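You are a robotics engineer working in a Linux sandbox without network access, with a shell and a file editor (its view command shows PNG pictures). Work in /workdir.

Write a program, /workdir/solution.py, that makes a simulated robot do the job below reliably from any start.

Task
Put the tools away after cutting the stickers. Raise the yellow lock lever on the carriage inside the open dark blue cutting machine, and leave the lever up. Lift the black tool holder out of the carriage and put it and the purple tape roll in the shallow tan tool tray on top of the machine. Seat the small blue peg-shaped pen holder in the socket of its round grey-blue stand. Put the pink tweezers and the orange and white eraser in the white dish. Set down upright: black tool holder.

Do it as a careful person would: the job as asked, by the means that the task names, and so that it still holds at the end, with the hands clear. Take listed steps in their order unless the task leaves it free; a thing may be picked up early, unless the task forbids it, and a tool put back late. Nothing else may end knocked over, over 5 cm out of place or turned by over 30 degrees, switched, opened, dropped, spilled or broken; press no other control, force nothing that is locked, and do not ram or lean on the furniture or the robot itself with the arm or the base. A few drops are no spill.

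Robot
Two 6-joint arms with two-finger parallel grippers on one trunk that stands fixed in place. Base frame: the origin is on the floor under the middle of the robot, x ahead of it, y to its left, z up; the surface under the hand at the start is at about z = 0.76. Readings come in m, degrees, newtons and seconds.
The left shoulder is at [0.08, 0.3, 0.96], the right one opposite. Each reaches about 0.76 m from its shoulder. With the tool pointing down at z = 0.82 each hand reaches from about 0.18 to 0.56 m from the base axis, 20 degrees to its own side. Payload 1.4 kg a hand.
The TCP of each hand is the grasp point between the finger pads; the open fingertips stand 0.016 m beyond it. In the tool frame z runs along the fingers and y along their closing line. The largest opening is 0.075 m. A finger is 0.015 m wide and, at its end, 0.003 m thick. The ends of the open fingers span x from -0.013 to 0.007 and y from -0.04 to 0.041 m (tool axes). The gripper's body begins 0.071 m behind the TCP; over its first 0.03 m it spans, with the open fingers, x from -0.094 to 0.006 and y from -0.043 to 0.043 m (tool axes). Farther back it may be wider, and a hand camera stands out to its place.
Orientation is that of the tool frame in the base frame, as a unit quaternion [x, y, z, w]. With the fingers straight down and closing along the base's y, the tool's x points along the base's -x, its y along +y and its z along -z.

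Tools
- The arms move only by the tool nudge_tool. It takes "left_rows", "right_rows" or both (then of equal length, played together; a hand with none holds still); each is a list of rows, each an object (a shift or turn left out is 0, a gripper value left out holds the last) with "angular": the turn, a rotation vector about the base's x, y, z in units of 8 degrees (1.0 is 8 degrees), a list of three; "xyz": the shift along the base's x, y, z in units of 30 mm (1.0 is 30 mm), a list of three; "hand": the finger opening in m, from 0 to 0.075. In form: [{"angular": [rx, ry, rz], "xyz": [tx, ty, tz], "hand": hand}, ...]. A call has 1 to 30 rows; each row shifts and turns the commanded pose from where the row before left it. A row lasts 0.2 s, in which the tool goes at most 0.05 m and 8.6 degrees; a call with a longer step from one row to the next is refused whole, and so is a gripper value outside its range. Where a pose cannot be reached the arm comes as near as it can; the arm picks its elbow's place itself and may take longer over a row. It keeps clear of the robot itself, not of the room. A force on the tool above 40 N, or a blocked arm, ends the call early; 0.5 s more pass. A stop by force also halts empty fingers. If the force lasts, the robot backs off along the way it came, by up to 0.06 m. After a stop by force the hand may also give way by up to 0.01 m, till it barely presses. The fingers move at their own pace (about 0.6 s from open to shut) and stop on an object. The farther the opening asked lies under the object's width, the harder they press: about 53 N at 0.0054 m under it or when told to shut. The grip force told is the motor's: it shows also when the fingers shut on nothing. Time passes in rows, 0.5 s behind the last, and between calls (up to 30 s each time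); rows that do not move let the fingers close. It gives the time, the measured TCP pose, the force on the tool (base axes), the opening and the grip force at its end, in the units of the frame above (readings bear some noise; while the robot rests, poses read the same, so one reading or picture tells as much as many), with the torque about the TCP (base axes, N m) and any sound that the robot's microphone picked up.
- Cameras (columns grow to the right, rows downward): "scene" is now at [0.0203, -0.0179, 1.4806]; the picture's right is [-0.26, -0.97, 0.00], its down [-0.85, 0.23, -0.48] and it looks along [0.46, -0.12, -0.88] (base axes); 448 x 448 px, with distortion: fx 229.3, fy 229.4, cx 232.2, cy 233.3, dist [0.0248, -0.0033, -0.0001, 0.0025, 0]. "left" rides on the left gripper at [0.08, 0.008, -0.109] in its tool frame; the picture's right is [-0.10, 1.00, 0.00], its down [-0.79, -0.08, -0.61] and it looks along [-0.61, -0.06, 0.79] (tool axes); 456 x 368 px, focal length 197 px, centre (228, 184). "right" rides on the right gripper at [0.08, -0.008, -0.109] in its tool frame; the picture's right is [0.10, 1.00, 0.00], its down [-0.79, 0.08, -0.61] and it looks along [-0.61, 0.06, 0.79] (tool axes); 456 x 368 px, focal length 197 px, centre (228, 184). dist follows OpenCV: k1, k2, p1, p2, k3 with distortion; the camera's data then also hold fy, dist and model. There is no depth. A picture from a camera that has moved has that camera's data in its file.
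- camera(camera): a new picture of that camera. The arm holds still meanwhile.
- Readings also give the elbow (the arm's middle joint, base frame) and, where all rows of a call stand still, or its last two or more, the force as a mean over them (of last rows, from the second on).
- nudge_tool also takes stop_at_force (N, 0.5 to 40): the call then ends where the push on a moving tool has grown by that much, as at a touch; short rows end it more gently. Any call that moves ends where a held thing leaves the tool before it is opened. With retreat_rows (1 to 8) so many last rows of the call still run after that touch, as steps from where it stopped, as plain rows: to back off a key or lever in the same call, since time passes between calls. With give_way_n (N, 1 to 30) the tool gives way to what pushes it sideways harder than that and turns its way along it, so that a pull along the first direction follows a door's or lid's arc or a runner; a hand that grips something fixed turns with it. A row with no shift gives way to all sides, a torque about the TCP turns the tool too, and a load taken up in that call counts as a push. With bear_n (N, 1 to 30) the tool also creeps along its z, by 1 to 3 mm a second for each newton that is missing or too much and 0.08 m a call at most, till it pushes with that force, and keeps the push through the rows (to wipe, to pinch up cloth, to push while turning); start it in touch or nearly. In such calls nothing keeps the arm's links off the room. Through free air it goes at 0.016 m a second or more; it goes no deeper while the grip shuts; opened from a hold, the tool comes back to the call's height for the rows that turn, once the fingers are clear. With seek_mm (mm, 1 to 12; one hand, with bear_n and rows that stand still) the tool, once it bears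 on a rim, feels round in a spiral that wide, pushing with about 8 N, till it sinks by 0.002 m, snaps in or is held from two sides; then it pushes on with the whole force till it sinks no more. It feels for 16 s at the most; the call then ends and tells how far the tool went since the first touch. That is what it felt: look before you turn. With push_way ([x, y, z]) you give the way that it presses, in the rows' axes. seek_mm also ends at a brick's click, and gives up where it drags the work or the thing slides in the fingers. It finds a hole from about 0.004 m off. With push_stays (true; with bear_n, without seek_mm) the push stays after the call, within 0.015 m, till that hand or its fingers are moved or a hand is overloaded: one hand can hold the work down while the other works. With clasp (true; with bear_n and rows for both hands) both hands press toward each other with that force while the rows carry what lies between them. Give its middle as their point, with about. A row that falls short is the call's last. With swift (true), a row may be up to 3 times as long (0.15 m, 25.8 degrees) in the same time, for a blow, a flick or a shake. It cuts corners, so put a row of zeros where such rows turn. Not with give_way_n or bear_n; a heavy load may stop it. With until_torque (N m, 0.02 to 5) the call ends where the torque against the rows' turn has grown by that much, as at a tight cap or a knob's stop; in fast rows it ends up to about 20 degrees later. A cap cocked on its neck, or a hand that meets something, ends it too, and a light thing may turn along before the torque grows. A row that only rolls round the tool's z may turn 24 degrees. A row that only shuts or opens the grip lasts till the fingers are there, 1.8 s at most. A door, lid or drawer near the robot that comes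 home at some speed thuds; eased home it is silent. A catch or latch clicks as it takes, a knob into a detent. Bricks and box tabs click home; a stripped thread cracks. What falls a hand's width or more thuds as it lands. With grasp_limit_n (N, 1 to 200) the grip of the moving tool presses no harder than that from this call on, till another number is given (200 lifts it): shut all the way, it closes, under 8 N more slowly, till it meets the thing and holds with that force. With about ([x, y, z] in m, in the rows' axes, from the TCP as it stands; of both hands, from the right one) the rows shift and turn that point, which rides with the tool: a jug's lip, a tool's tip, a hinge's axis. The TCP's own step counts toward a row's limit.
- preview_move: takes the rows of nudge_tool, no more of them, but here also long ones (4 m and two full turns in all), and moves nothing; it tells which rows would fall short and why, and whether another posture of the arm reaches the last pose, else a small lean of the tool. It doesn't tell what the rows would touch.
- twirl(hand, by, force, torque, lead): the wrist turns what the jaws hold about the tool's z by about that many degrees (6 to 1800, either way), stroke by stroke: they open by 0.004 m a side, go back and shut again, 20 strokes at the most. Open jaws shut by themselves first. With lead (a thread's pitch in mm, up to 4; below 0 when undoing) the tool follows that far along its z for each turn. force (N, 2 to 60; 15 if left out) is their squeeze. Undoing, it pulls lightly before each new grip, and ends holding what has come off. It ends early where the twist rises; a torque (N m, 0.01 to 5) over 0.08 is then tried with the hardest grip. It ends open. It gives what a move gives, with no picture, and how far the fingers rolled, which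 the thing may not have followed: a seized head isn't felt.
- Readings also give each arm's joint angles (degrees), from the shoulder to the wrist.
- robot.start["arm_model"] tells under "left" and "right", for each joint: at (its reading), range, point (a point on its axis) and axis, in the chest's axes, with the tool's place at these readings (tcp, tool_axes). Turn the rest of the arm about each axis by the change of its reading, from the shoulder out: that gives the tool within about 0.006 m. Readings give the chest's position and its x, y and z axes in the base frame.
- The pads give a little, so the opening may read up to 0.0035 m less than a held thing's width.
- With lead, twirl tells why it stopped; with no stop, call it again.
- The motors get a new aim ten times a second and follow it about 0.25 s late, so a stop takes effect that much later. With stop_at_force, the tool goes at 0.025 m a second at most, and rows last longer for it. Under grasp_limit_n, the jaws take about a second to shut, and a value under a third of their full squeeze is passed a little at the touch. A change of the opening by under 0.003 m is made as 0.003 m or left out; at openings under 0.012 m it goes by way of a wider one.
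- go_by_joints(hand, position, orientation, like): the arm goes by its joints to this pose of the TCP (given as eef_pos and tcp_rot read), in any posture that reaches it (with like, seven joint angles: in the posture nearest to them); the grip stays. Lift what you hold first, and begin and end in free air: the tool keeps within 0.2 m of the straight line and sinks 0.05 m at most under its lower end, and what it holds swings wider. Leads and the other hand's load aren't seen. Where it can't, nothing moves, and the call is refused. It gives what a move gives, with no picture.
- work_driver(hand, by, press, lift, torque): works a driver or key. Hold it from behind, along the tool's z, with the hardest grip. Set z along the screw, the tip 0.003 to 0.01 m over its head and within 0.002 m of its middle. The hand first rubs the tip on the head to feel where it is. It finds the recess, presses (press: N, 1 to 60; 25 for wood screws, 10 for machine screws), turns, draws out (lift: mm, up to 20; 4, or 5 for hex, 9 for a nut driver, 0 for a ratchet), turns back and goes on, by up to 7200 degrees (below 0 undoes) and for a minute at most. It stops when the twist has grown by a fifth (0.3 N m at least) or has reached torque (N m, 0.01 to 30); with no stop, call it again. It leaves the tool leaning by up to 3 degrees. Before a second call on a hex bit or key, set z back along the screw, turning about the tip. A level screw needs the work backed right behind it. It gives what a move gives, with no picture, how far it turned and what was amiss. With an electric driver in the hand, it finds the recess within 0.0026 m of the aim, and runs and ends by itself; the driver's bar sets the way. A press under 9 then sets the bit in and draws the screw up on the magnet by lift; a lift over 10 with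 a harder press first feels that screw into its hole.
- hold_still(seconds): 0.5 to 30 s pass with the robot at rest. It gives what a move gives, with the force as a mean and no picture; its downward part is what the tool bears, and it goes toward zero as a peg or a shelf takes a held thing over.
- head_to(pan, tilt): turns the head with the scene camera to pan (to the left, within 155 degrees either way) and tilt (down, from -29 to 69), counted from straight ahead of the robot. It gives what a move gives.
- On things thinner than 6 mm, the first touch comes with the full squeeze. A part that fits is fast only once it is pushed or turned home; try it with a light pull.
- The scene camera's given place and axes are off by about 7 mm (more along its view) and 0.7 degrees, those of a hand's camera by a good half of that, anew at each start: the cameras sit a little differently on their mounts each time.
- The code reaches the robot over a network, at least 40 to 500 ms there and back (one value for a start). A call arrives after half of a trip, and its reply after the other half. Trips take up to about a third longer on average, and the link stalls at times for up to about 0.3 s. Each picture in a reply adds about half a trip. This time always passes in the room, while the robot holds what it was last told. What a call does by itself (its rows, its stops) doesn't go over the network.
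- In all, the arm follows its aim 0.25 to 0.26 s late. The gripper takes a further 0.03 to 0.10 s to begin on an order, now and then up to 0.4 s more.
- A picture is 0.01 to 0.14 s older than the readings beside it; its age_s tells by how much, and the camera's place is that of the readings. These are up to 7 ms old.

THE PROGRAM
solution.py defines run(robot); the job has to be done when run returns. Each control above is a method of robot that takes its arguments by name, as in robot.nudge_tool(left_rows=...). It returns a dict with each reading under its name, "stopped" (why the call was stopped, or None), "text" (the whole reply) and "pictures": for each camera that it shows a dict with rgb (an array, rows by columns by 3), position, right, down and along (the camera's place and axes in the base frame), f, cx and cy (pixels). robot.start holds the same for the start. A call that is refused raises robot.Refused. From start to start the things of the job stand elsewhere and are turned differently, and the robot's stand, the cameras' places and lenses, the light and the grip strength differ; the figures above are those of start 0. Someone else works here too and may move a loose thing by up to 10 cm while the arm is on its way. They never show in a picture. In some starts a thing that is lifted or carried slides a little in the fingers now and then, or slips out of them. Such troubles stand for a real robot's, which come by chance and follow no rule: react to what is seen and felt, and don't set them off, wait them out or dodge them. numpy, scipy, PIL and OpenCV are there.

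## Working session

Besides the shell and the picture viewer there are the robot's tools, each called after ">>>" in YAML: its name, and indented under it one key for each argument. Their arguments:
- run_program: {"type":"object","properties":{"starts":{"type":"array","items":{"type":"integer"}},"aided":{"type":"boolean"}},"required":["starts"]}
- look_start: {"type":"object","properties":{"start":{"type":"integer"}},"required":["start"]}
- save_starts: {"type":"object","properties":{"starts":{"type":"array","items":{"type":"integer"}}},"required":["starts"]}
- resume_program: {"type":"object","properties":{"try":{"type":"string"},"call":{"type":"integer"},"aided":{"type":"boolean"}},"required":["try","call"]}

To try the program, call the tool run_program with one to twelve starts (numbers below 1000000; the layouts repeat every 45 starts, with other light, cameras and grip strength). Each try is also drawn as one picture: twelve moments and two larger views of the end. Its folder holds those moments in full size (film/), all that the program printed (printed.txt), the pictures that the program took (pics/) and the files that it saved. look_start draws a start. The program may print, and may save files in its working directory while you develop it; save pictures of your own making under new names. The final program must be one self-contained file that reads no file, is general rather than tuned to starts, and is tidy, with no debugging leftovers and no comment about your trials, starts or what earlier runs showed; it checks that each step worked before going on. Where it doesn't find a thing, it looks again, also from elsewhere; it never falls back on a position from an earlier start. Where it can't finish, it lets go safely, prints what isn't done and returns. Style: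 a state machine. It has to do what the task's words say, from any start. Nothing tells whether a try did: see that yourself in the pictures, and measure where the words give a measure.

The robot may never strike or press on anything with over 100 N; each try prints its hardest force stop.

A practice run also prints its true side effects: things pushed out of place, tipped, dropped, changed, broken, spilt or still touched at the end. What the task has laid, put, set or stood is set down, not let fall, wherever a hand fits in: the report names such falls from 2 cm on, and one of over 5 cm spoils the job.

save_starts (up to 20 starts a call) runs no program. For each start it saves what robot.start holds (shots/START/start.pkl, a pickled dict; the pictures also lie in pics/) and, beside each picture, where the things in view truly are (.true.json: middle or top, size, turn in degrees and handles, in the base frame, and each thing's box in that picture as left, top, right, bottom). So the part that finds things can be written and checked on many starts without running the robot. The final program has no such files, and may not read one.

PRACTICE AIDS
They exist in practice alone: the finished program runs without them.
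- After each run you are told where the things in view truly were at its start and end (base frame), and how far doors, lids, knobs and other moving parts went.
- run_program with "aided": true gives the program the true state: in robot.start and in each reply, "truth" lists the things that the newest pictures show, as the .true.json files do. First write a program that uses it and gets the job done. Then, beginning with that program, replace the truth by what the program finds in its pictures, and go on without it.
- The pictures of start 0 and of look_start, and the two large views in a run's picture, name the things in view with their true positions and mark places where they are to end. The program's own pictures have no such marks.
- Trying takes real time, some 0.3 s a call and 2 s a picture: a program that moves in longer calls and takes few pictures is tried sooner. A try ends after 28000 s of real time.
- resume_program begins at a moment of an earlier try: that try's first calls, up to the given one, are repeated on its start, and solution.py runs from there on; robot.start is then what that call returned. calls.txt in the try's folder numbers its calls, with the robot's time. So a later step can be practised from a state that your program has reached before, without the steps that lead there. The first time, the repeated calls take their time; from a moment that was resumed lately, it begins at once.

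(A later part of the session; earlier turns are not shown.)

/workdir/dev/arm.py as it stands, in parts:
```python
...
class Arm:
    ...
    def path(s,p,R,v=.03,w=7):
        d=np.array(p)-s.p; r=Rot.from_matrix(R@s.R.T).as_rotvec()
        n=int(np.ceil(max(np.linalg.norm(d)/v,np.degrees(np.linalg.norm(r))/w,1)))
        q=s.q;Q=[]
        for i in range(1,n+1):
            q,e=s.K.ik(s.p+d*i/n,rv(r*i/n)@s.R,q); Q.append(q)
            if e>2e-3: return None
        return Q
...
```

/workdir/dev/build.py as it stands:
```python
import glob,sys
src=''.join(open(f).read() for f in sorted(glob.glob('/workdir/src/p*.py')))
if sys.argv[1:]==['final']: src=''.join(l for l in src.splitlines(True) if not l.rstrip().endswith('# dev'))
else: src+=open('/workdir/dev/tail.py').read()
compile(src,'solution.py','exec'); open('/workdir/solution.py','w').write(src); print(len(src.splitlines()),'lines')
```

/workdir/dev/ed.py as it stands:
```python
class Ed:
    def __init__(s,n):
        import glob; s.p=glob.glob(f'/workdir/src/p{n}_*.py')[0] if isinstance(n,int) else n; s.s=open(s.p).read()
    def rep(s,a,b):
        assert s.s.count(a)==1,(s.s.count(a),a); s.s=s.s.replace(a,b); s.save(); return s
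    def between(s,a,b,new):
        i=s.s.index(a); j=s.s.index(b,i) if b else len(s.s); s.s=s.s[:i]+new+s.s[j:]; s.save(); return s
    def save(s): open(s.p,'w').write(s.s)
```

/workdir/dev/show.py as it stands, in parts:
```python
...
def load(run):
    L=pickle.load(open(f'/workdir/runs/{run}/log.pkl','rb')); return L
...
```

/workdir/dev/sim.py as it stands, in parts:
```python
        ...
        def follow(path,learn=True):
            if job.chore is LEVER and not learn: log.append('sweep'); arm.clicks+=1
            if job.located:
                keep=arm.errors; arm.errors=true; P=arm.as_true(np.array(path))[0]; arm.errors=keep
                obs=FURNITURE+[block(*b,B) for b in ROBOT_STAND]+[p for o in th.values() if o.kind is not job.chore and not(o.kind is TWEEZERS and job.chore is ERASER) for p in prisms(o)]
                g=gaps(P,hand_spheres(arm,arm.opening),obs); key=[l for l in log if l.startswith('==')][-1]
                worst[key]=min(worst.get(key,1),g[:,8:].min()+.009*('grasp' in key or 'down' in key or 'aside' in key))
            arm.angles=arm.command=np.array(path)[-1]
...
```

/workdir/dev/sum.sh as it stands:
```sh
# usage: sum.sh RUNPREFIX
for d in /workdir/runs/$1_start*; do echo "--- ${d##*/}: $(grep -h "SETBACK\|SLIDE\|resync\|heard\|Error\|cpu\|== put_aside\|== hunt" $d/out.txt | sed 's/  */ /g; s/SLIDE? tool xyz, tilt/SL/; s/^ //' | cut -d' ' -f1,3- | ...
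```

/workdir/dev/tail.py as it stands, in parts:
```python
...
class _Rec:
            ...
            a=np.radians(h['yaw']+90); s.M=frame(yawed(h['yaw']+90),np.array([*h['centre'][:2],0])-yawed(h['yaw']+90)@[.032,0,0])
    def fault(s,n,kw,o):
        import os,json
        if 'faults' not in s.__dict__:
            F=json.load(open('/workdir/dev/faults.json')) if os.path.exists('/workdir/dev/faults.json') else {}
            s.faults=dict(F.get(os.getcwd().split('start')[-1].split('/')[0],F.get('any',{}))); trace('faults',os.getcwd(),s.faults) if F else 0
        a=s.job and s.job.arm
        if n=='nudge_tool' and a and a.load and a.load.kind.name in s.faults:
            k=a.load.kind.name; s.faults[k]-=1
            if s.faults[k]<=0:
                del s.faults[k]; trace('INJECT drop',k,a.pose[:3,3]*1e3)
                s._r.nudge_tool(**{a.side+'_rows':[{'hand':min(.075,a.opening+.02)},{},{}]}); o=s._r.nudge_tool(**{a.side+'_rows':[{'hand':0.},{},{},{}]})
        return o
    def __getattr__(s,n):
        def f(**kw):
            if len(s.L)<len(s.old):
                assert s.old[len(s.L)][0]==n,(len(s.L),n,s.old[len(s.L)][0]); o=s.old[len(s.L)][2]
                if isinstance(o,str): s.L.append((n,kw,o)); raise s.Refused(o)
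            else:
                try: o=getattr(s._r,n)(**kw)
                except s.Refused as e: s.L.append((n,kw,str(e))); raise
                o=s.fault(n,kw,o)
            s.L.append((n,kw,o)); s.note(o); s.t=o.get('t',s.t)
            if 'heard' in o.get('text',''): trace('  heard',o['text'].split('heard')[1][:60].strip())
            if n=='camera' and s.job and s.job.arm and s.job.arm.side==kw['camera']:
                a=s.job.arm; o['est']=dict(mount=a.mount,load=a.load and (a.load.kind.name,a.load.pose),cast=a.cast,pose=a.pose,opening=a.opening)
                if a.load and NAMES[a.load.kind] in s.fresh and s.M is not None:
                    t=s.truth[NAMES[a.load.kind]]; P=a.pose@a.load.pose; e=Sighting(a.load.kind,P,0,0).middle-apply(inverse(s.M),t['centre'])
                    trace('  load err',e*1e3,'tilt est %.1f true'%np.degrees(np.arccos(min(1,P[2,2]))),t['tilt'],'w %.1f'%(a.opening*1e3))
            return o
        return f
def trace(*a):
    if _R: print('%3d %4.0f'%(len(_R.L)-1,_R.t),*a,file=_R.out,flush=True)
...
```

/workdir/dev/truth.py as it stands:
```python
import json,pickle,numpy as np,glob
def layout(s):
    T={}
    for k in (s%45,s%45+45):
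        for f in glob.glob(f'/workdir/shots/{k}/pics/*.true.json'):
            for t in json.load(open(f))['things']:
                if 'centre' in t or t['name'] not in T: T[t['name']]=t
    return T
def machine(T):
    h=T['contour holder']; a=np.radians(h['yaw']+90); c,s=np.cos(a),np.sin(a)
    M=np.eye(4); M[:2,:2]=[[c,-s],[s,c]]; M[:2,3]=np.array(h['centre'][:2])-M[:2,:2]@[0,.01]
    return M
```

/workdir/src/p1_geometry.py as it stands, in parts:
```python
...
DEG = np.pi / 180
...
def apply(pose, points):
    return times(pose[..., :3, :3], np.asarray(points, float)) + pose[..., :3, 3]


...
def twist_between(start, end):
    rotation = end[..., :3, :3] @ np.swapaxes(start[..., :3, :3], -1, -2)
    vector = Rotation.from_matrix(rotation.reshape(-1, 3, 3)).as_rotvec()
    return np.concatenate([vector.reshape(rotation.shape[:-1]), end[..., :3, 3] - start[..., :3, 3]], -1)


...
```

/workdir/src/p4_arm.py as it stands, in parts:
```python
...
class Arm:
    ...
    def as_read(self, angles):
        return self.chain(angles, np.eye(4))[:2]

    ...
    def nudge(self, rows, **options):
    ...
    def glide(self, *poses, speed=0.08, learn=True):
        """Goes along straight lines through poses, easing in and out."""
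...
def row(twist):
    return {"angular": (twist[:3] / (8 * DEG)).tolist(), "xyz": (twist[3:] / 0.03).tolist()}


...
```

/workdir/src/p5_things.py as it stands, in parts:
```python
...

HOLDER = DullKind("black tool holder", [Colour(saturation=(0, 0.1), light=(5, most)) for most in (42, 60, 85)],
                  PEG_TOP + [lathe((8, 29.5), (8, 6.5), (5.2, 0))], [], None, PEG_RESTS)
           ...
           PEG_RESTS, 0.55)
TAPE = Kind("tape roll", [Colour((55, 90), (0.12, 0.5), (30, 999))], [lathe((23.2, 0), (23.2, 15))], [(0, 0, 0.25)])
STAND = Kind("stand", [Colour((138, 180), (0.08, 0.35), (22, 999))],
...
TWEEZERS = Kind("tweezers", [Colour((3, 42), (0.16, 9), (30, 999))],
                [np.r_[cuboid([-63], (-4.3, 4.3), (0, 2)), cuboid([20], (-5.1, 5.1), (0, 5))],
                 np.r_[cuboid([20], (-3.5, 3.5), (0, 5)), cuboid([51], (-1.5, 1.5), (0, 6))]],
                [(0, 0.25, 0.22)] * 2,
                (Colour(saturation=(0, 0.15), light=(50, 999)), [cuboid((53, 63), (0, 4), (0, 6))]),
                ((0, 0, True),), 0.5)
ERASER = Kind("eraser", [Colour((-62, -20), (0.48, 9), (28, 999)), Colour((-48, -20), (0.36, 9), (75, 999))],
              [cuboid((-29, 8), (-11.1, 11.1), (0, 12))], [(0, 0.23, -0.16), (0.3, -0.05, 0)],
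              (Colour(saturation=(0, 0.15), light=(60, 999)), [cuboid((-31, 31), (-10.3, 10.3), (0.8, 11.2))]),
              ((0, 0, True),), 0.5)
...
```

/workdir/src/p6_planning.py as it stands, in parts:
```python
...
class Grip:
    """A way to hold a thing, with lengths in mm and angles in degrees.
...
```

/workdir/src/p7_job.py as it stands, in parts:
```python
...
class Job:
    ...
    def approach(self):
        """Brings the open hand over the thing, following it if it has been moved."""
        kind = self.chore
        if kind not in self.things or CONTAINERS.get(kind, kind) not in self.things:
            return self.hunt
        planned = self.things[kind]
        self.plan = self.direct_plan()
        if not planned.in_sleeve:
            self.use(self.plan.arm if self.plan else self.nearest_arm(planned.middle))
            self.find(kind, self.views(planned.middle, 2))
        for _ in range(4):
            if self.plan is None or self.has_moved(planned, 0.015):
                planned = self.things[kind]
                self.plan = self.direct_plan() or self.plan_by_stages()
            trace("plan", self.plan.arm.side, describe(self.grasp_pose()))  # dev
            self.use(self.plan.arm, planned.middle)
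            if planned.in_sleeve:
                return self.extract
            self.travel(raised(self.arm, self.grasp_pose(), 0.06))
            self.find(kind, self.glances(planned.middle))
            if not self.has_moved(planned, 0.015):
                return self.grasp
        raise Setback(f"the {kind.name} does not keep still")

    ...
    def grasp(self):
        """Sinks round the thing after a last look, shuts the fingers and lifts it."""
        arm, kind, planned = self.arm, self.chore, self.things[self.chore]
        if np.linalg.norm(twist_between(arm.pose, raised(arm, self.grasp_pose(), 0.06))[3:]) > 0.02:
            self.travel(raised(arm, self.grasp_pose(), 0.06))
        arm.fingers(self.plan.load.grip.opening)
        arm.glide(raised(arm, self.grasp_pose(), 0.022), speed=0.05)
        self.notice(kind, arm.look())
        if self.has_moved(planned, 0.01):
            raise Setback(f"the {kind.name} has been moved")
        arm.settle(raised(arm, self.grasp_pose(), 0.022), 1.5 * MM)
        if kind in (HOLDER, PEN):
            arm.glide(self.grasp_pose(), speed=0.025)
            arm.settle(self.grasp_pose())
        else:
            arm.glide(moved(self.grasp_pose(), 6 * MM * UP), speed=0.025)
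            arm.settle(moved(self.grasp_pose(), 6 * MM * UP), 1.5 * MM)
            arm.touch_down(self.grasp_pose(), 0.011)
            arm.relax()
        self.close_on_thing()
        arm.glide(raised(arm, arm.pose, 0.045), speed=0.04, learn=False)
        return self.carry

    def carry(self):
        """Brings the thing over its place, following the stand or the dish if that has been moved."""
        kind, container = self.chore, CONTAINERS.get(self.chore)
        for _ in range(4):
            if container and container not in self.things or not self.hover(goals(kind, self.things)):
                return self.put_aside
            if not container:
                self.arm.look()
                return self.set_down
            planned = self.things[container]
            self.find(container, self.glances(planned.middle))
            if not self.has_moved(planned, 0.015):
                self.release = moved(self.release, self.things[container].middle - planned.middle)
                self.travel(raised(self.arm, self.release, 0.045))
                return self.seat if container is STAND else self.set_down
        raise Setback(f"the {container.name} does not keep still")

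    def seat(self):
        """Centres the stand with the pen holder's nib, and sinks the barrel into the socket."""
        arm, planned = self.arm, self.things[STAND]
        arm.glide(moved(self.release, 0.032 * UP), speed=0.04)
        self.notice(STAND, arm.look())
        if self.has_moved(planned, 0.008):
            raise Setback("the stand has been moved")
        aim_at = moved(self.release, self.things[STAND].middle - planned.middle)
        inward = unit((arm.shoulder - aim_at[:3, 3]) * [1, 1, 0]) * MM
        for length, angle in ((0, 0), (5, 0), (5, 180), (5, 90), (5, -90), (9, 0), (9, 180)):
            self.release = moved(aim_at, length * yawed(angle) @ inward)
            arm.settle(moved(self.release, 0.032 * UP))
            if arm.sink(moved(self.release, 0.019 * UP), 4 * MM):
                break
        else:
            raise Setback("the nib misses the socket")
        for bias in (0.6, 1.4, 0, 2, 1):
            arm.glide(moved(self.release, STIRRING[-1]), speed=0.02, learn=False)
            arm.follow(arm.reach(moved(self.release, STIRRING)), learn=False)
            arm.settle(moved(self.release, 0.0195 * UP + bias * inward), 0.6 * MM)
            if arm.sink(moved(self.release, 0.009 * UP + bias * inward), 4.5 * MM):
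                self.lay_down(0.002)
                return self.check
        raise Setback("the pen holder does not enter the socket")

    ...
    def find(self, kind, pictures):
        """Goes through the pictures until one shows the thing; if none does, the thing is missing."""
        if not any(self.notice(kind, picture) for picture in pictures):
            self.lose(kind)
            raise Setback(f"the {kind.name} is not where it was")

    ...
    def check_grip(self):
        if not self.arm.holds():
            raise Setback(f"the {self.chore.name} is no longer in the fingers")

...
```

```bash
cd /workdir && python - <<'EOF'
import sys; sys.path.insert(0,'dev')
from ed import Ed
e=Ed(4)
e.between('''    def follow(self, path''','''    def glide(''','''    def follow(self, path, learn=True):
        """Goes through joint angles, one a row, leading each joint by what its friction takes."""
        lead, anchor, commands = self.command - self.angles, self.angles, [self.command]
        resting, driven = 0.8 * self.lag + 0.2 * self.lag.mean(0), np.zeros((2, 6), bool)
        for angles in path:
            ways = np.array([anchor - angles, angles - anchor]) > 0.08 * DEG
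            moving = ways.any(0)
            lead = np.where(moving, (self.lag * ways).sum(0), np.clip(lead, *resting))
            anchor, driven = np.where(moving, angles, anchor), np.where(moving, ways, driven)
            commands.append(anchor + lead)
        self.play(np.array(commands), np.r_[self.angles[2], path[:, 2]])
        behind = anchor - self.angles
        if learn and abs(behind).max() > 4.5 * DEG:
            trace("  resync", np.degrees(behind))  # dev
            self.command = self.angles + lead
        elif learn:
            self.lag += (0.2 * driven.any(0) + 0.25 * driven) * np.clip(behind, -self.FRICTION / 2, self.FRICTION / 2)

    def play(self, commands, elbows):
        """Sends commanded joint angles as rows, split up where a step would be too long or too quick."""
        poses = self.as_read(commands)[0]
        steps = twist_between(poses[:-1], poses[1:])
        sizes = np.c_[np.linalg.norm(steps.reshape(-1, 2, 3), axis=2) / [8.3 * DEG, 0.048],
                      abs(np.diff(elbows)) / np.interp(np.minimum(elbows[1:], elbows[:-1]), *self.ELBOW_PACE)]
        rows = [as_row(step / parts) for step, parts in zip(steps, 1 + sizes.max(1).astype(int)) for _ in range(parts)]
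        rows += [{}] * (6 if elbows[-3:].min() < 33 * DEG else 0)
        for first in range(0, len(rows), 30):
            self.nudge(rows[first:first + 30])
        self.command = commands[-1]

''')
e.rep('[row(step / 2)]','[as_row(step / 2)]').rep('def row(twist)','def as_row(twist)')
e=Ed(6)
e.between('''    TWEEZERS: [Grip(10.5, 27''','''    ERASER: [Grip(22.5, 42''','''    TWEEZERS: [Grip(10.5, opening, 0.5, 200, (3, 0, 13), (5, 25, -15, -30, -45), (0, 180), (0,), cost=cost)
               for opening, cost in ((27, 0), (19, 1.5))]
    + [Grip(10.5, 20, 0.5, 200, (3, 0, 13), (20, 5), (0, 180), (0,), (-16, -8, 8, 16), cost=4),
       Grip(10.5, 36, 0.5, 200, (3, 0, 13), (5,), (0, 180), (-35, -20, 20, 35), (-8, 0, 8), cost=6)],
''')
EOF
python dev/build.py; cat dev/core.py | head -20; export OMP_NUM_THREADS=1; nproc; (for g in "0 1 2 3 4 5 6 7 8 9 10" "11 12 13 14 15 16 17 18 19 20 21" "22 23 24 25 26 27 28 29 30 31 32" "33 34 35 36 37 38 39 40 41 42 43 44"; do V=1 python dev/sim.py 0 $g > /tmp/sim_${g%% *}.txt 2>&1 & done; wait); cat /tmp/sim_*.txt | sed 's/[lr] [-0-9/r]* [lr] [-0-9/r]* blac.*pen  [-0-9/]* z[0-9]*//' | cut -c1-200
```

```text
1971 lines
import glob,sys,pickle
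sys.path.insert(0,'/workdir/dev')
for f in sorted(glob.glob('/workdir/src/p*.py')): exec(compile(open(f).read(),f,'exec'))
exec(open('/workdir/dev/tail.py').read())
from truth import layout,machine
from mont import mont
np.set_printoptions(precision=2,suppress=True,linewidth=170)
def views(run):
    L=pickle.load(open(run+'/log.pkl','rb')); V=[]; last=dict(L[0][2]); cast={}
    for i,(n,kw,o) in enumerate(L[1:]):
        last.update(o)
        if n=='camera':
            h=kw['camera']; raw=o['pictures'][h]; cast.setdefault(h,colour_cast(raw['rgb']))
            d=dict(h=h,raw=raw,pic=Picture(raw,cast[h]),tag=o.get('tag'),truth={t['name']:t for t in o.get('truth',[])},call=i+1)
            if h!='scene':
                d['tool']=frame(Rotation.from_quat(last[h+'_tcp_rot']).as_matrix(),last[h+'_eef_pos']); d['w']=last[h+'_gripper_width']; d['q']=np.radians(last[h+'_joint angles'])[[0,1,3,4,5,6]]
            V.append(d)
    return V,L[0][2]
def rgb_of(pic):
    l,a,b=np.moveaxis(pic.layers,-1,0); g=l-(a+b)/3; return np.clip(np.dstack([g+a,g,g+b]),0,255)
1
0 OK 52s  r -1/32 twee 39/14 z796 r -42/-16 eras 39/-4 z785   aside 0 stretch 0
1 OK 29s  r 84/29 twee 39/12 z796 r 59/26 eras 39/26/r-11 z777   aside 0 stretch 0
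2 OK 60s  r -75/44 twee -40/68 z820 r -9/57/r-12 eras -42/67/r-11 z805   aside 0 stretch 0
3 OK 22s  r 97/29 twee 29/12 z795 r -34/23 eras 29/23/r11 z777   aside 0 stretch 0
4 OK 29s  r -9/35 twee 29/17 z795 r -100/27/r-12 eras 30/26/r10 z777   aside 0 stretch 0
5 OK 21s  r -68/20 twee 29/37 z796 r 38/23 eras 29/23/r-11 z777   aside 0 stretch 0
6 OK 22s  r -0/14 twee 40/31 z796 r 21/23 eras 40/23/r-11 z777   aside 0 stretch 0
7 OK 20s  r 87/29 twee 39/12 z796 r 19/26 eras 39/26/r-11 z777   aside 0 stretch 0
8 OK 17s  r 99/23 twee 29/40 z796 r -18/26 eras 30/26/r-11 z777   aside 0 stretch 0
9 OK 17s  r -0/-10 twee 70/7 z796 r 3/23 eras 70/23/r-10 z777   aside 0 stretch 0
10 OK 14s  r 76/29 twee 40/12 z795 r -9/23 eras 40/23/r11 z777   aside 0 stretch 0
11 OK 33s  r 80/26 twee 30/36 z797 r 14/-13 eras 30/8 z789   aside 0 stretch 0
12 OK 29s  r 103/29 twee 29/12 z795 r -47/23 eras 29/23/r11 z777   aside 0 stretch 0
13 OK 30s  r 45/29 twee 39/12 z796 r 103/23 eras 39/23/r-11 z777   aside 0 stretch 0
14 OK 31s  r 63/29 twee 30/19 z797 r -31/35 eras 30/35/r-11 z777   aside 0 stretch 0
15 OK 23s  r -0/29 twee 30/19 z797 r -32/29 eras 29/29/r-11 z777   aside 0 stretch 0
16 OK 24s  r -64/23 twee 29/33 z797 r -92/27/r-12 eras 30/26/r-12 z779   aside 0 stretch 0
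17 OK 21s  r 77/32 twee 39/14 z796 r -41/17 eras 40/17/r-11 z777   aside 0 stretch 0
18 OK 23s  r 72/29 twee 39/12 z796 r -10/17 eras 39/17/r-11 z777   aside 0 stretch 0
19 OK 19s  r -31/29 twee 29/12 z795 r -7/26 eras 30/26/r11 z777   aside 0 stretch 0
20 OK 16s  r -39/29 twee 30/39 z797 r 51/26 eras 30/26/r-11 z777   aside 0 stretch 0
21 OK 18s  r -13/-7 twee 70/10 z796 r 49/23 eras 70/23/r-10 z777   aside 0 stretch 0
22 OK 24s  r -21/29 twee 29/12 z795 r -5/26 eras 30/26/r11 z777   aside 0 stretch 0
23 OK 35s  r 107/29 twee 39/12 z796 r 52/23 eras 40/23/r-11 z777   aside 0 stretch 0
24 OK 30s  r 80/26 twee 29/9 z795 r -62/26 eras 30/26/r11 z777   aside 0 stretch 0
25 OK 75s  l -136/32 twee -50/48 z795 l -57/47 eras -60/46 z786   aside 0 stretch 0
26 OK 80s  r -0/47 twee -19/64 z812 r -28/50 eras -40/61 z806   aside 0 stretch 0
27 OK 19s  r 8/29 twee 29/12 z795 r -70/26 eras 30/26/r11 z777   aside 0 stretch 0
28 OK 16s  r -12/29 twee 39/12 z796 r 101/20/r12 eras 39/20/r-9 z777   aside 0 stretch 0
29 OK 15s  r 35/26 twee 40/8 z795 r 74/20 eras 39/20/r10 z777   aside 0 stretch 0
30 OK 12s  r 79/32 twee 29/14 z795 r -78/26 eras 30/26/r11 z777   aside 0 stretch 0
31 OK 10s  r -67/32 twee 30/14 z796 r -62/23 eras 29/23/r-11 z777   aside 0 stretch 0
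32 OK 9s  r 37/29 twee 29/12 z795 r -33/26 eras 30/26/r11 z777   aside 0 stretch 0
33 OK 25s  r 88/29 twee 39/12 z796 r 14/26 eras 39/26/r-11 z777   aside 0 stretch 0
34 OK 37s  r -0/-16 twee 50/1 z796 r -31/-25 eras 50/-3 z789   aside 0 stretch 0
35 OK 32s  r 13/29 twee 30/19 z797 r 14/26 eras 30/26/r-11 z777   aside 0 stretch 0
36 OK 33s  r 15/29 twee 40/12 z795 r -14/20 eras 39/20/r10 z777   aside 0 stretch 0
37 OK 21s  r 30/29 twee 29/12 z795 r 22/23 eras 29/23/r11 z777   aside 0 stretch 0
38 OK 24s  r -15/17 twee 29/34 z796 r -40/26 eras 30/26/r-11 z777   aside 0 stretch 0
39 OK 28s  r 106/26 twee 39/36 z797 r -20/-13 eras 39/8 z789   aside 0 stretch 0
40 OK 22s  r 88/23 twee 30/40 z795 r 87/17 eras 29/17/r-11 z777   aside 0 stretch 0
41 OK 20s  r -17/29 twee 29/12 z795 r -56/23 eras 29/23/r11 z777   aside 0 stretch 0
42 OK 22s  r 68/29 twee 39/12 z796 r -33/23 eras 39/23/r-11 z777   aside 0 stretch 0
43 OK 17s  r -0/-10 twee 50/7 z796 r 64/23 eras 49/23/r-11 z777   aside 0 stretch 0
44 OK 17s  r -51/23 twee 40/6 z795 r 15/23 eras 39/23/r11 z777   aside 0 stretch 0
```

>>> run_program:
  starts: [24,12,28,29,30,31]
  aided: true

```text
start 24: the program ran to its end; ended at 374 s after 208 calls; force stops 0; side effects: none; picture: runs/024_start24/film.png
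truly, at the start (base frame, m): washi tape middle [0.47, 0.392, 0.767], turned 21.0 degrees; plotter tool tray top [0.753, 0.1, 0.886], turned -90.0 degrees; holder lock lever middle [0.678, -0.004, 0.84], turned to 0.0 degrees (shut 0.0, open 75.0); contour holder middle [0.679, 0.01, 0.829], turned -90.0 degrees; pen holder middle [0.36, 0.219, 0.785], turned 95.0 degrees; holder stand top [0.44, 0.1, 0.764], turned -90.0 degrees; craft tweezers middle [0.453, -0.185, 0.761], turned 80.0 degrees; sorting dish middle [0.506, -0.352, 0.781], turned -94.0 degrees; eraser middle [0.345, -0.31, 0.766], turned 118.0 degrees; tweezer leg middle [0.452, -0.192, 0.765], turned to -0.0 degrees (shut 0.0, open 3.0); plotter front cover middle [0.546, 0.0, 0.783], turned to 119.6 degrees (shut 0.0, open 120.0); data lead connector middle [0.657, 0.564, 0.764], turned 117.0 degrees; start key middle [0.721, -0.14, 0.91], slid to -0.0 (shut 0.0, open 0.002); notebook cover middle [0.712, -0.458, 0.772], turned to -0.0 degrees (shut 0.0, open 180.0); feed key middle [0.721, -0.098, 0.91], slid to -0.0 (shut 0.0, open 0.002); plotter control panel middle [0.753, -0.126, 0.911], turned to 12.0 degrees (shut 12.0, open 62.0)
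truly, at the end (base frame, m): washi tape middle [0.749, 0.072, 0.893], turned 24.0 degrees; plotter tool tray top [0.753, 0.1, 0.886], turned -90.0 degrees; holder lock lever middle [0.688, -0.018, 0.84], turned to 75.0 degrees (shut 0.0, open 75.0); contour holder middle [0.75, 0.169, 0.911], turned -89.0 degrees; pen holder middle [0.441, 0.099, 0.789], turned 95.0 degrees; holder stand top [0.441, 0.099, 0.764], turned -89.0 degrees; craft tweezers middle [0.502, -0.381, 0.795], turned 36.0 degrees; sorting dish middle [0.506, -0.352, 0.781], turned -94.0 degrees; eraser middle [0.499, -0.345, 0.777], turned -149.0 degrees; tweezer leg middle [0.493, -0.382, 0.797], turned to -0.0 degrees (shut 0.0, open 3.0)
truly, parts that move: holder lock lever turns from 0 (shut) to 75 (open) degrees: 0 at the start, 0 to 75 on the way, 75 at the end; tweezer leg turns from 0 (shut) to 3 (open) degrees: -0 at the start, -0 to 0.5 on the way, -0 at the end; plotter front cover turns from 0 (shut) to 120 (open) degrees: 119.6 at the start, 119.6 to 119.6 on the way, 119.6 at the end; start key slides from 0 (shut) to 2 (open) mm: -0 at the start, -0 to -0 on the way, -0 at the end; notebook cover turns from 0 (shut) to 180 (open) degrees: -0 at the start, -0 to -0 on the way, -0 at the end; feed key slides from 0 (shut) to 2 (open) mm: -0 at the start, -0 to -0 on the way, -0 at the end; plotter control panel turns from 12 (shut) to 62 (open) degrees: 12 at the start, 12 to 12 on the way, 12 at the end; home key slides from 0 (shut) to 2 (open) mm: -0 at the start, -0 to -0 on the way, -0 at the end

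start 12: the program ran to its end; ended at 636 s after 277 calls; force stops 0; side effects: none; picture: runs/024_start12/film.png
truly, at the start (base frame, m): washi tape middle [0.553, 0.5, 0.767], turned -46.0 degrees; plotter tool tray top [0.803, 0.15, 0.886], turned -90.0 degrees; holder lock lever middle [0.728, 0.046, 0.84], turned to 0.0 degrees (shut 0.0, open 75.0); contour holder middle [0.729, 0.06, 0.829], turned -90.0 degrees; pen holder middle [0.416, 0.201, 0.785], turned -162.0 degrees; holder stand top [0.49, 0.15, 0.764], turned -90.0 degrees; craft tweezers middle [0.457, -0.084, 0.761], turned 103.0 degrees; sorting dish middle [0.49, -0.385, 0.781], turned 164.0 degrees; eraser middle [0.468, -0.243, 0.766], turned -47.0 degrees; holder stand middle [0.49, 0.15, 0.775], turned -90.0 degrees; tweezer leg middle [0.459, -0.092, 0.765], turned to -0.0 degrees (shut 0.0, open 3.0); plotter front cover middle [0.596, 0.05, 0.783], turned to 119.6 degrees (shut 0.0, open 120.0); notebook cover middle [0.762, -0.408, 0.772], turned to -0.0 degrees (shut 0.0, open 180.0); flowered notebook middle [0.762, -0.408, 0.765], turned -104.0 degrees; plotter carriage middle [0.751, 0.059, 0.837], slid to 0.09 (shut -0.052, open 0.252)
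truly, at the end (base frame, m): washi tape middle [0.795, 0.122, 0.893], turned -36.0 degrees; plotter tool tray top [0.803, 0.15, 0.886], turned -90.0 degrees; holder lock lever middle [0.738, 0.033, 0.84], turned to 75.0 degrees (shut 0.0, open 75.0); contour holder middle [0.784, 0.22, 0.911], turned -96.0 degrees; pen holder middle [0.492, 0.149, 0.789], turned -172.0 degrees; holder stand top [0.492, 0.149, 0.764], turned -89.0 degrees; craft tweezers middle [0.48, -0.414, 0.795], turned 34.0 degrees; sorting dish middle [0.49, -0.385, 0.781], turned 164.0 degrees; eraser middle [0.485, -0.375, 0.777], turned 24.0 degrees; tweezer leg middle [0.473, -0.415, 0.8], turned to -0.0 degrees (shut 0.0, open 3.0)
truly, parts that move: holder lock lever turns from 0 (shut) to 75 (open) degrees: 0 at the start, 0 to 75 on the way, 75 at the end; tweezer leg turns from 0 (shut) to 3 (open) degrees: -0 at the start, -0 to 1.7 on the way, -0 at the end; plotter front cover turns from 0 (shut) to 120 (open) degrees: 119.6 at the start, 119.6 to 119.6 on the way, 119.6 at the end; notebook cover turns from 0 (shut) to 180 (open) degrees: -0 at the start, -0 to -0 on the way, -0 at the end; plotter carriage slides from -52 (shut) to 252 (open) mm: 90 at the start, 89.7 to 91.2 on the way, 89.7 at the end; plotter control panel turns from 12 (shut) to 62 (open) degrees: 12 at the start, 12 to 12 on the way, 12 at the end; power key slides from 0 (shut) to 2 (open) mm: -0 at the start, -0 to -0 on the way, -0 at the end
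Setback: the lock lever is not yet at its stop

start 28: the program ran to its end; ended at 373 s after 200 calls; force stops 0; side effects: none; picture: runs/024_start28/film.png
truly, at the start (base frame, m): washi tape middle [0.451, 0.38, 0.767], turned 151.0 degrees; plotter tool tray top [0.703, 0.15, 0.886], turned -90.0 degrees; holder lock lever middle [0.628, 0.046, 0.84], turned to 0.0 degrees (shut 0.0, open 75.0); contour holder middle [0.629, 0.06, 0.829], turned -90.0 degrees; pen holder middle [0.329, 0.176, 0.785], turned 173.0 degrees; holder stand top [0.39, 0.15, 0.764], turned -90.0 degrees; craft tweezers middle [0.349, -0.169, 0.761], turned 168.0 degrees; sorting dish middle [0.391, -0.353, 0.781], turned -161.0 degrees; eraser middle [0.27, -0.244, 0.766], turned -79.0 degrees; tweezer leg middle [0.356, -0.171, 0.765], turned to -0.0 degrees (shut 0.0, open 3.0); holder stand middle [0.39, 0.15, 0.775], turned -90.0 degrees; plotter front cover middle [0.496, 0.05, 0.783], turned to 119.6 degrees (shut 0.0, open 120.0); notebook cover middle [0.662, -0.408, 0.772], turned to -0.0 degrees (shut 0.0, open 180.0); flowered notebook middle [0.662, -0.408, 0.765], turned -104.0 degrees; home key middle [0.671, -0.132, 0.91], slid to -0.0 (shut 0.0, open 0.002); start key middle [0.671, -0.09, 0.91], slid to -0.0 (shut 0.0, open 0.002)
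truly, at the end (base frame, m): washi tape middle [0.699, 0.122, 0.893], turned 160.0 degrees; plotter tool tray top [0.703, 0.15, 0.886], turned -90.0 degrees; holder lock lever middle [0.638, 0.032, 0.84], turned to 75.0 degrees (shut 0.0, open 75.0); contour holder middle [0.702, 0.22, 0.911], turned -91.0 degrees; pen holder middle [0.392, 0.149, 0.789], turned -177.0 degrees; holder stand top [0.391, 0.149, 0.764], turned -89.0 degrees; craft tweezers middle [0.358, -0.344, 0.794], turned -167.0 degrees; sorting dish middle [0.391, -0.353, 0.781], turned -162.0 degrees; eraser middle [0.399, -0.362, 0.778], turned -151.0 degrees; tweezer leg middle [0.367, -0.343, 0.795], turned to -0.0 degrees (shut 0.0, open 3.0)
truly, parts that move: holder lock lever turns from 0 (shut) to 75 (open) degrees: 0 at the start, 0 to 75 on the way, 75 at the end; tweezer leg turns from 0 (shut) to 3 (open) degrees: -0 at the start, -0 to -0 on the way, -0 at the end; plotter front cover turns from 0 (shut) to 120 (open) degrees: 119.6 at the start, 119.6 to 119.6 on the way, 119.6 at the end; notebook cover turns from 0 (shut) to 180 (open) degrees: -0 at the start, -0 to -0 on the way, -0 at the end; home key slides from 0 (shut) to 2 (open) mm: -0 at the start, -0 to -0 on the way, -0 at the end; start key slides from 0 (shut) to 2 (open) mm: -0 at the start, -0 to -0 on the way, -0 at the end; feed key slides from 0 (shut) to 2 (open) mm: -0 at the start, -0 to -0 on the way, -0 at the end; plotter control panel turns from 12 (shut) to 62 (open) degrees: 12 at the start, 12 to 12 on the way, 12 at the end

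start 29: the program ran to its end; ended at 381 s after 203 calls; force stops 0; side effects: none; picture: runs/024_start29/film.png
truly, at the start (base frame, m): washi tape middle [0.443, 0.504, 0.767], turned 9.0 degrees; plotter tool tray top [0.703, 0.15, 0.886], turned -90.0 degrees; holder lock lever middle [0.628, 0.046, 0.84], turned to 0.0 degrees (shut 0.0, open 75.0); contour holder middle [0.629, 0.06, 0.829], turned -90.0 degrees; pen holder middle [0.412, 0.338, 0.785], turned -70.0 degrees; holder stand top [0.39, 0.15, 0.764], turned -90.0 degrees; craft tweezers middle [0.324, -0.214, 0.761], turned 35.0 degrees; sorting dish middle [0.478, -0.361, 0.781], turned -46.0 degrees; eraser middle [0.31, -0.376, 0.766], turned -106.0 degrees; tweezer leg middle [0.318, -0.218, 0.765], turned to -0.0 degrees (shut 0.0, open 3.0); holder stand middle [0.39, 0.15, 0.775], turned -90.0 degrees; plotter front cover middle [0.496, 0.05, 0.783], turned to 119.6 degrees (shut 0.0, open 120.0); notebook cover middle [0.662, -0.408, 0.772], turned to -0.0 degrees (shut 0.0, open 180.0); flowered notebook middle [0.662, -0.408, 0.765], turned -104.0 degrees; home key middle [0.671, -0.132, 0.91], slid to -0.0 (shut 0.0, open 0.002); start key middle [0.671, -0.09, 0.91], slid to -0.0 (shut 0.0, open 0.002)
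truly, at the end (base frame, m): washi tape middle [0.698, 0.118, 0.893], turned 8.0 degrees; plotter tool tray top [0.703, 0.15, 0.886], turned -90.0 degrees; holder lock lever middle [0.638, 0.032, 0.84], turned to 74.8 degrees (shut 0.0, open 75.0); contour holder middle [0.703, 0.22, 0.911], turned -89.0 degrees; pen holder middle [0.392, 0.15, 0.789], turned -60.0 degrees; holder stand top [0.392, 0.15, 0.764], turned -89.0 degrees; craft tweezers middle [0.473, -0.388, 0.795], turned 34.0 degrees; sorting dish middle [0.478, -0.361, 0.781], turned -46.0 degrees; eraser middle [0.47, -0.354, 0.777], turned -147.0 degrees; tweezer leg middle [0.466, -0.389, 0.8], turned to -0.0 degrees (shut 0.0, open 3.0)
truly, parts that move: holder lock lever turns from 0 (shut) to 75 (open) degrees: 0 at the start, 0 to 75 on the way, 74.8 at the end; tweezer leg turns from 0 (shut) to 3 (open) degrees: -0 at the start, -0 to 0.5 on the way, -0 at the end; plotter front cover turns from 0 (shut) to 120 (open) degrees: 119.6 at the start, 119.6 to 119.6 on the way, 119.6 at the end; notebook cover turns from 0 (shut) to 180 (open) degrees: -0 at the start, -0 to -0 on the way, -0 at the end; home key slides from 0 (shut) to 2 (open) mm: -0 at the start, -0 to -0 on the way, -0 at the end; start key slides from 0 (shut) to 2 (open) mm: -0 at the start, -0 to -0 on the way, -0 at the end; feed key slides from 0 (shut) to 2 (open) mm: -0 at the start, -0 to -0 on the way, -0 at the end; plotter control panel turns from 12 (shut) to 62 (open) degrees: 12 at the start, 12 to 12 on the way, 12 at the end

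start 30: the program ran to its end; ended at 457 s after 205 calls; force stops 0; side effects: none; picture: runs/024_start30/film.png
truly, at the start (base frame, m): washi tape middle [0.411, 0.407, 0.767], turned 32.0 degrees; plotter tool tray top [0.653, 0.1, 0.886], turned -90.0 degrees; holder lock lever middle [0.578, -0.004, 0.84], turned to 0.0 degrees (shut 0.0, open 75.0); contour holder middle [0.579, 0.01, 0.829], turned -90.0 degrees; pen holder middle [0.387, 0.316, 0.785], turned -117.0 degrees; holder stand top [0.34, 0.1, 0.764], turned -90.0 degrees; craft tweezers middle [0.345, -0.131, 0.761], turned 79.0 degrees; sorting dish middle [0.445, -0.366, 0.781], turned 175.0 degrees; eraser middle [0.327, -0.38, 0.766], turned 102.0 degrees; tweezer leg middle [0.344, -0.138, 0.765], turned to -0.0 degrees (shut 0.0, open 3.0); holder stand middle [0.34, 0.1, 0.775], turned -90.0 degrees; start key middle [0.621, -0.14, 0.91], slid to -0.0 (shut 0.0, open 0.002); notebook cover middle [0.612, -0.458, 0.772], turned to -0.0 degrees (shut 0.0, open 180.0); flowered notebook middle [0.612, -0.458, 0.765], turned -104.0 degrees; feed key middle [0.621, -0.098, 0.91], slid to -0.0 (shut 0.0, open 0.002); plotter control panel middle [0.653, -0.126, 0.911], turned to 12.0 degrees (shut 12.0, open 62.0)
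truly, at the end (base frame, m): washi tape middle [0.653, 0.071, 0.893], turned 22.0 degrees; plotter tool tray top [0.653, 0.1, 0.886], turned -90.0 degrees; holder lock lever middle [0.588, -0.019, 0.84], turned to 75.0 degrees (shut 0.0, open 75.0); contour holder middle [0.653, 0.169, 0.911], turned -126.0 degrees; pen holder middle [0.338, 0.1, 0.789], turned -98.0 degrees; holder stand top [0.339, 0.1, 0.764], turned -90.0 degrees; craft tweezers middle [0.451, -0.398, 0.795], turned 58.0 degrees; sorting dish middle [0.445, -0.366, 0.781], turned 174.0 degrees; eraser middle [0.436, -0.362, 0.777], turned -129.0 degrees; tweezer leg middle [0.448, -0.402, 0.801], turned to -0.0 degrees (shut 0.0, open 3.0); data lead connector middle [0.557, 0.564, 0.764], turned 117.0 degrees
truly, parts that move: holder lock lever turns from 0 (shut) to 75 (open) degrees: 0 at the start, 0 to 75 on the way, 75 at the end; tweezer leg turns from 0 (shut) to 3 (open) degrees: -0 at the start, -0 to -0 on the way, -0 at the end; start key slides from 0 (shut) to 2 (open) mm: -0 at the start, -0 to -0 on the way, -0 at the end; notebook cover turns from 0 (shut) to 180 (open) degrees: -0 at the start, -0 to -0 on the way, -0 at the end; feed key slides from 0 (shut) to 2 (open) mm: -0 at the start, -0 to -0 on the way, -0 at the end; plotter control panel turns from 12 (shut) to 62 (open) degrees: 12 at the start, 12 to 12 on the way, 12 at the end; plotter front cover turns from 0 (shut) to 120 (open) degrees: 119.6 at the start, 119.6 to 119.6 on the way, 119.6 at the end; power key slides from 0 (shut) to 2 (open) mm: -0 at the start, -0 to -0 on the way, -0 at the end
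Setback: the tweezers has been moved

start 31: the program ran to its end; ended at 493 s after 225 calls; force stops 0; side effects: none; picture: runs/024_start31/film.png
truly, at the start (base frame, m): washi tape middle [0.464, 0.365, 0.767], turned -61.0 degrees; plotter tool tray top [0.753, 0.1, 0.886], turned -90.0 degrees; holder lock lever middle [0.678, -0.004, 0.84], turned to 0.0 degrees (shut 0.0, open 75.0); contour holder middle [0.679, 0.01, 0.829], turned -90.0 degrees; pen holder middle [0.376, 0.203, 0.785], turned 161.0 degrees; holder stand top [0.44, 0.1, 0.764], turned -90.0 degrees; craft tweezers middle [0.394, -0.207, 0.761], turned 113.0 degrees; sorting dish middle [0.498, -0.426, 0.781], turned 135.0 degrees; eraser middle [0.328, -0.254, 0.766], turned -62.0 degrees; tweezer leg middle [0.397, -0.214, 0.765], turned to -0.0 degrees (shut 0.0, open 3.0); holder stand middle [0.44, 0.1, 0.775], turned -90.0 degrees; plotter front cover middle [0.546, 0.0, 0.783], turned to 119.6 degrees (shut 0.0, open 120.0); start key middle [0.721, -0.14, 0.91], slid to -0.0 (shut 0.0, open 0.002); notebook cover middle [0.712, -0.458, 0.772], turned to -0.0 degrees (shut 0.0, open 180.0); feed key middle [0.721, -0.098, 0.91], slid to -0.0 (shut 0.0, open 0.002); data lead connector middle [0.657, 0.564, 0.764], turned 117.0 degrees
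truly, at the end (base frame, m): washi tape middle [0.75, 0.073, 0.893], turned -61.0 degrees; plotter tool tray top [0.753, 0.1, 0.886], turned -90.0 degrees; holder lock lever middle [0.688, -0.018, 0.84], turned to 74.6 degrees (shut 0.0, open 75.0); contour holder middle [0.74, 0.169, 0.911], turned -86.0 degrees; pen holder middle [0.441, 0.099, 0.789], turned -82.0 degrees; holder stand top [0.44, 0.099, 0.764], turned -89.0 degrees; craft tweezers middle [0.464, -0.415, 0.794], turned -162.0 degrees; sorting dish middle [0.498, -0.426, 0.781], turned 135.0 degrees; eraser middle [0.504, -0.436, 0.777], turned 32.0 degrees; tweezer leg middle [0.472, -0.413, 0.796], turned to -0.0 degrees (shut 0.0, open 3.0)
truly, parts that move: holder lock lever turns from 0 (shut) to 75 (open) degrees: 0 at the start, 0 to 75 on the way, 74.6 at the end; tweezer leg turns from 0 (shut) to 3 (open) degrees: -0 at the start, -0 to 1.2 on the way, -0 at the end; plotter front cover turns from 0 (shut) to 120 (open) degrees: 119.6 at the start, 119.6 to 119.6 on the way, 119.6 at the end; start key slides from 0 (shut) to 2 (open) mm: -0 at the start, -0 to -0 on the way, -0 at the end; notebook cover turns from 0 (shut) to 180 (open) degrees: -0 at the start, -0 to -0 on the way, -0 at the end; feed key slides from 0 (shut) to 2 (open) mm: -0 at the start, -0 to -0 on the way, -0 at the end; plotter control panel turns from 12 (shut) to 62 (open) degrees: 12 at the start, 12 to 12 on the way, 12 at the end; plotter carriage slides from -52 (shut) to 252 (open) mm: 90 at the start, 90 to 90.7 on the way, 90 at the end
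Setback: the pen holder has been moved
```

```bash
cd /workdir && bash dev/sum.sh 024 400; python - <<'EOF'
import sys; sys.path.insert(0,'dev')
from ed import Ed
e=Ed('/workdir/dev/tail.py')
e.between("    def fault(s,n,kw,o):","    def __getattr__",'''    def fault(s,n,kw):
        import os,json
        if 'faults' not in s.__dict__:
            F=json.load(open('/workdir/dev/faults.json')) if os.path.exists('/workdir/dev/faults.json') else {}
            s.faults=dict(F.get(os.getcwd().split('start')[-1].split('/')[0],F.get('any',{})))
        a=s.job and s.job.arm
        if n=='nudge_tool' and a and a.load and a.load.kind.name in s.faults:
            k=a.load.kind.name; s.faults[k]-=1
            if s.faults[k]<=0:
                R=kw[a.side+'_rows']; R=R[:max(1,int(round(len(R)*(1+s.faults.pop(k)))))]
                s._r.nudge_tool(**{a.side+'_rows':R})
                s._r.nudge_tool(**{a.side+'_rows':[{'hand':min(.075,a.opening+.02)},{},{}]}); o=s._r.nudge_tool(**{a.side+'_rows':[{'hand':0.},{},{},{}]})
                trace('INJECT drop',k,apply(a.base,o[a.side+'_eef_pos'])*1e3); o['stopped']='dropped'
                return o
        return getattr(s._r,n)(**kw)
''')
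e.rep("                try: o=getattr(s._r,n)(**kw)\n","                try: o=s.fault(n,kw)\n").rep("                o=s.fault(n,kw,o)\n","")
e=Ed(7)
e.rep('f"the {kind.name} has been moved"','f"someone has moved the {kind.name}"').rep('"the stand has been moved"','"someone has moved the stand"')
e.rep('f"the {kind.name} is not where it was"','f"lost sight of the {kind.name}"').rep('f"the {kind.name} does not keep still"','f"can\'t pin down the place of the {kind.name}"')
e.rep('f"the {container.name} does not keep still"','f"can\'t pin down the place of the {container.name}"')
e.rep('f"the {self.chore.name} is no longer in the fingers"','f"the fingers have lost the {self.chore.name}"')
import json
H,P,T,W,E='black tool holder','pen holder','tape roll','tweezers','eraser'
json.dump({'32':{H:2,W:1.5},'33':{H:2.6,T:1.6},'34':{P:1,E:1.6},'35':{P:1.6,W:1},'36':{T:1,H:3,E:1},'37':{P:2,T:2,W:2}},open('dev/faults.json','w'))
EOF
sed -i 's/SETBACK\\|/SETBACK\\|INJECT\\|/' dev/sum.sh; python dev/build.py
```

```text
--- 024_start12: 36 SETBACK the lock lever is not yet at its stop;64 heard : click;82 == put_aside black tool holder;148 SL [ 2. 0.8 -6.3 -0.5] w 44.7;149 SL [ 5.4 4.6 -16.8 -0.4] w 44.7;150 SL [ 0.8 2.6 -3.8 -0.7] w 44.7;277 cpu 25;
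--- 024_start24: 32 heard : click;195 SL [ 7.6 1.6 -4.6 -0.3] w 21.3;208 cpu 20;
--- 024_start28: 26 heard : click;184 SL [-2.4 2.4 -0.7 7.8] w 21.5;185 SL [-1.9 3.3 -0.8 -8.7] w 21.5;200 cpu 25;
--- 024_start29: 27 heard : click;203 cpu 20;
--- 024_start30: 28 heard : click;133 SETBACK the tweezers has been moved;159 SL [-4.3 -0.4 1.4 -0.9] w 9.2;190 SL [ 6.8 2.9 -2.2 -0.3] w 21.6;205 cpu 23;
--- 024_start31: 30 heard : click;110 SETBACK the pen holder has been moved;225 cpu 22;
1973 lines
```

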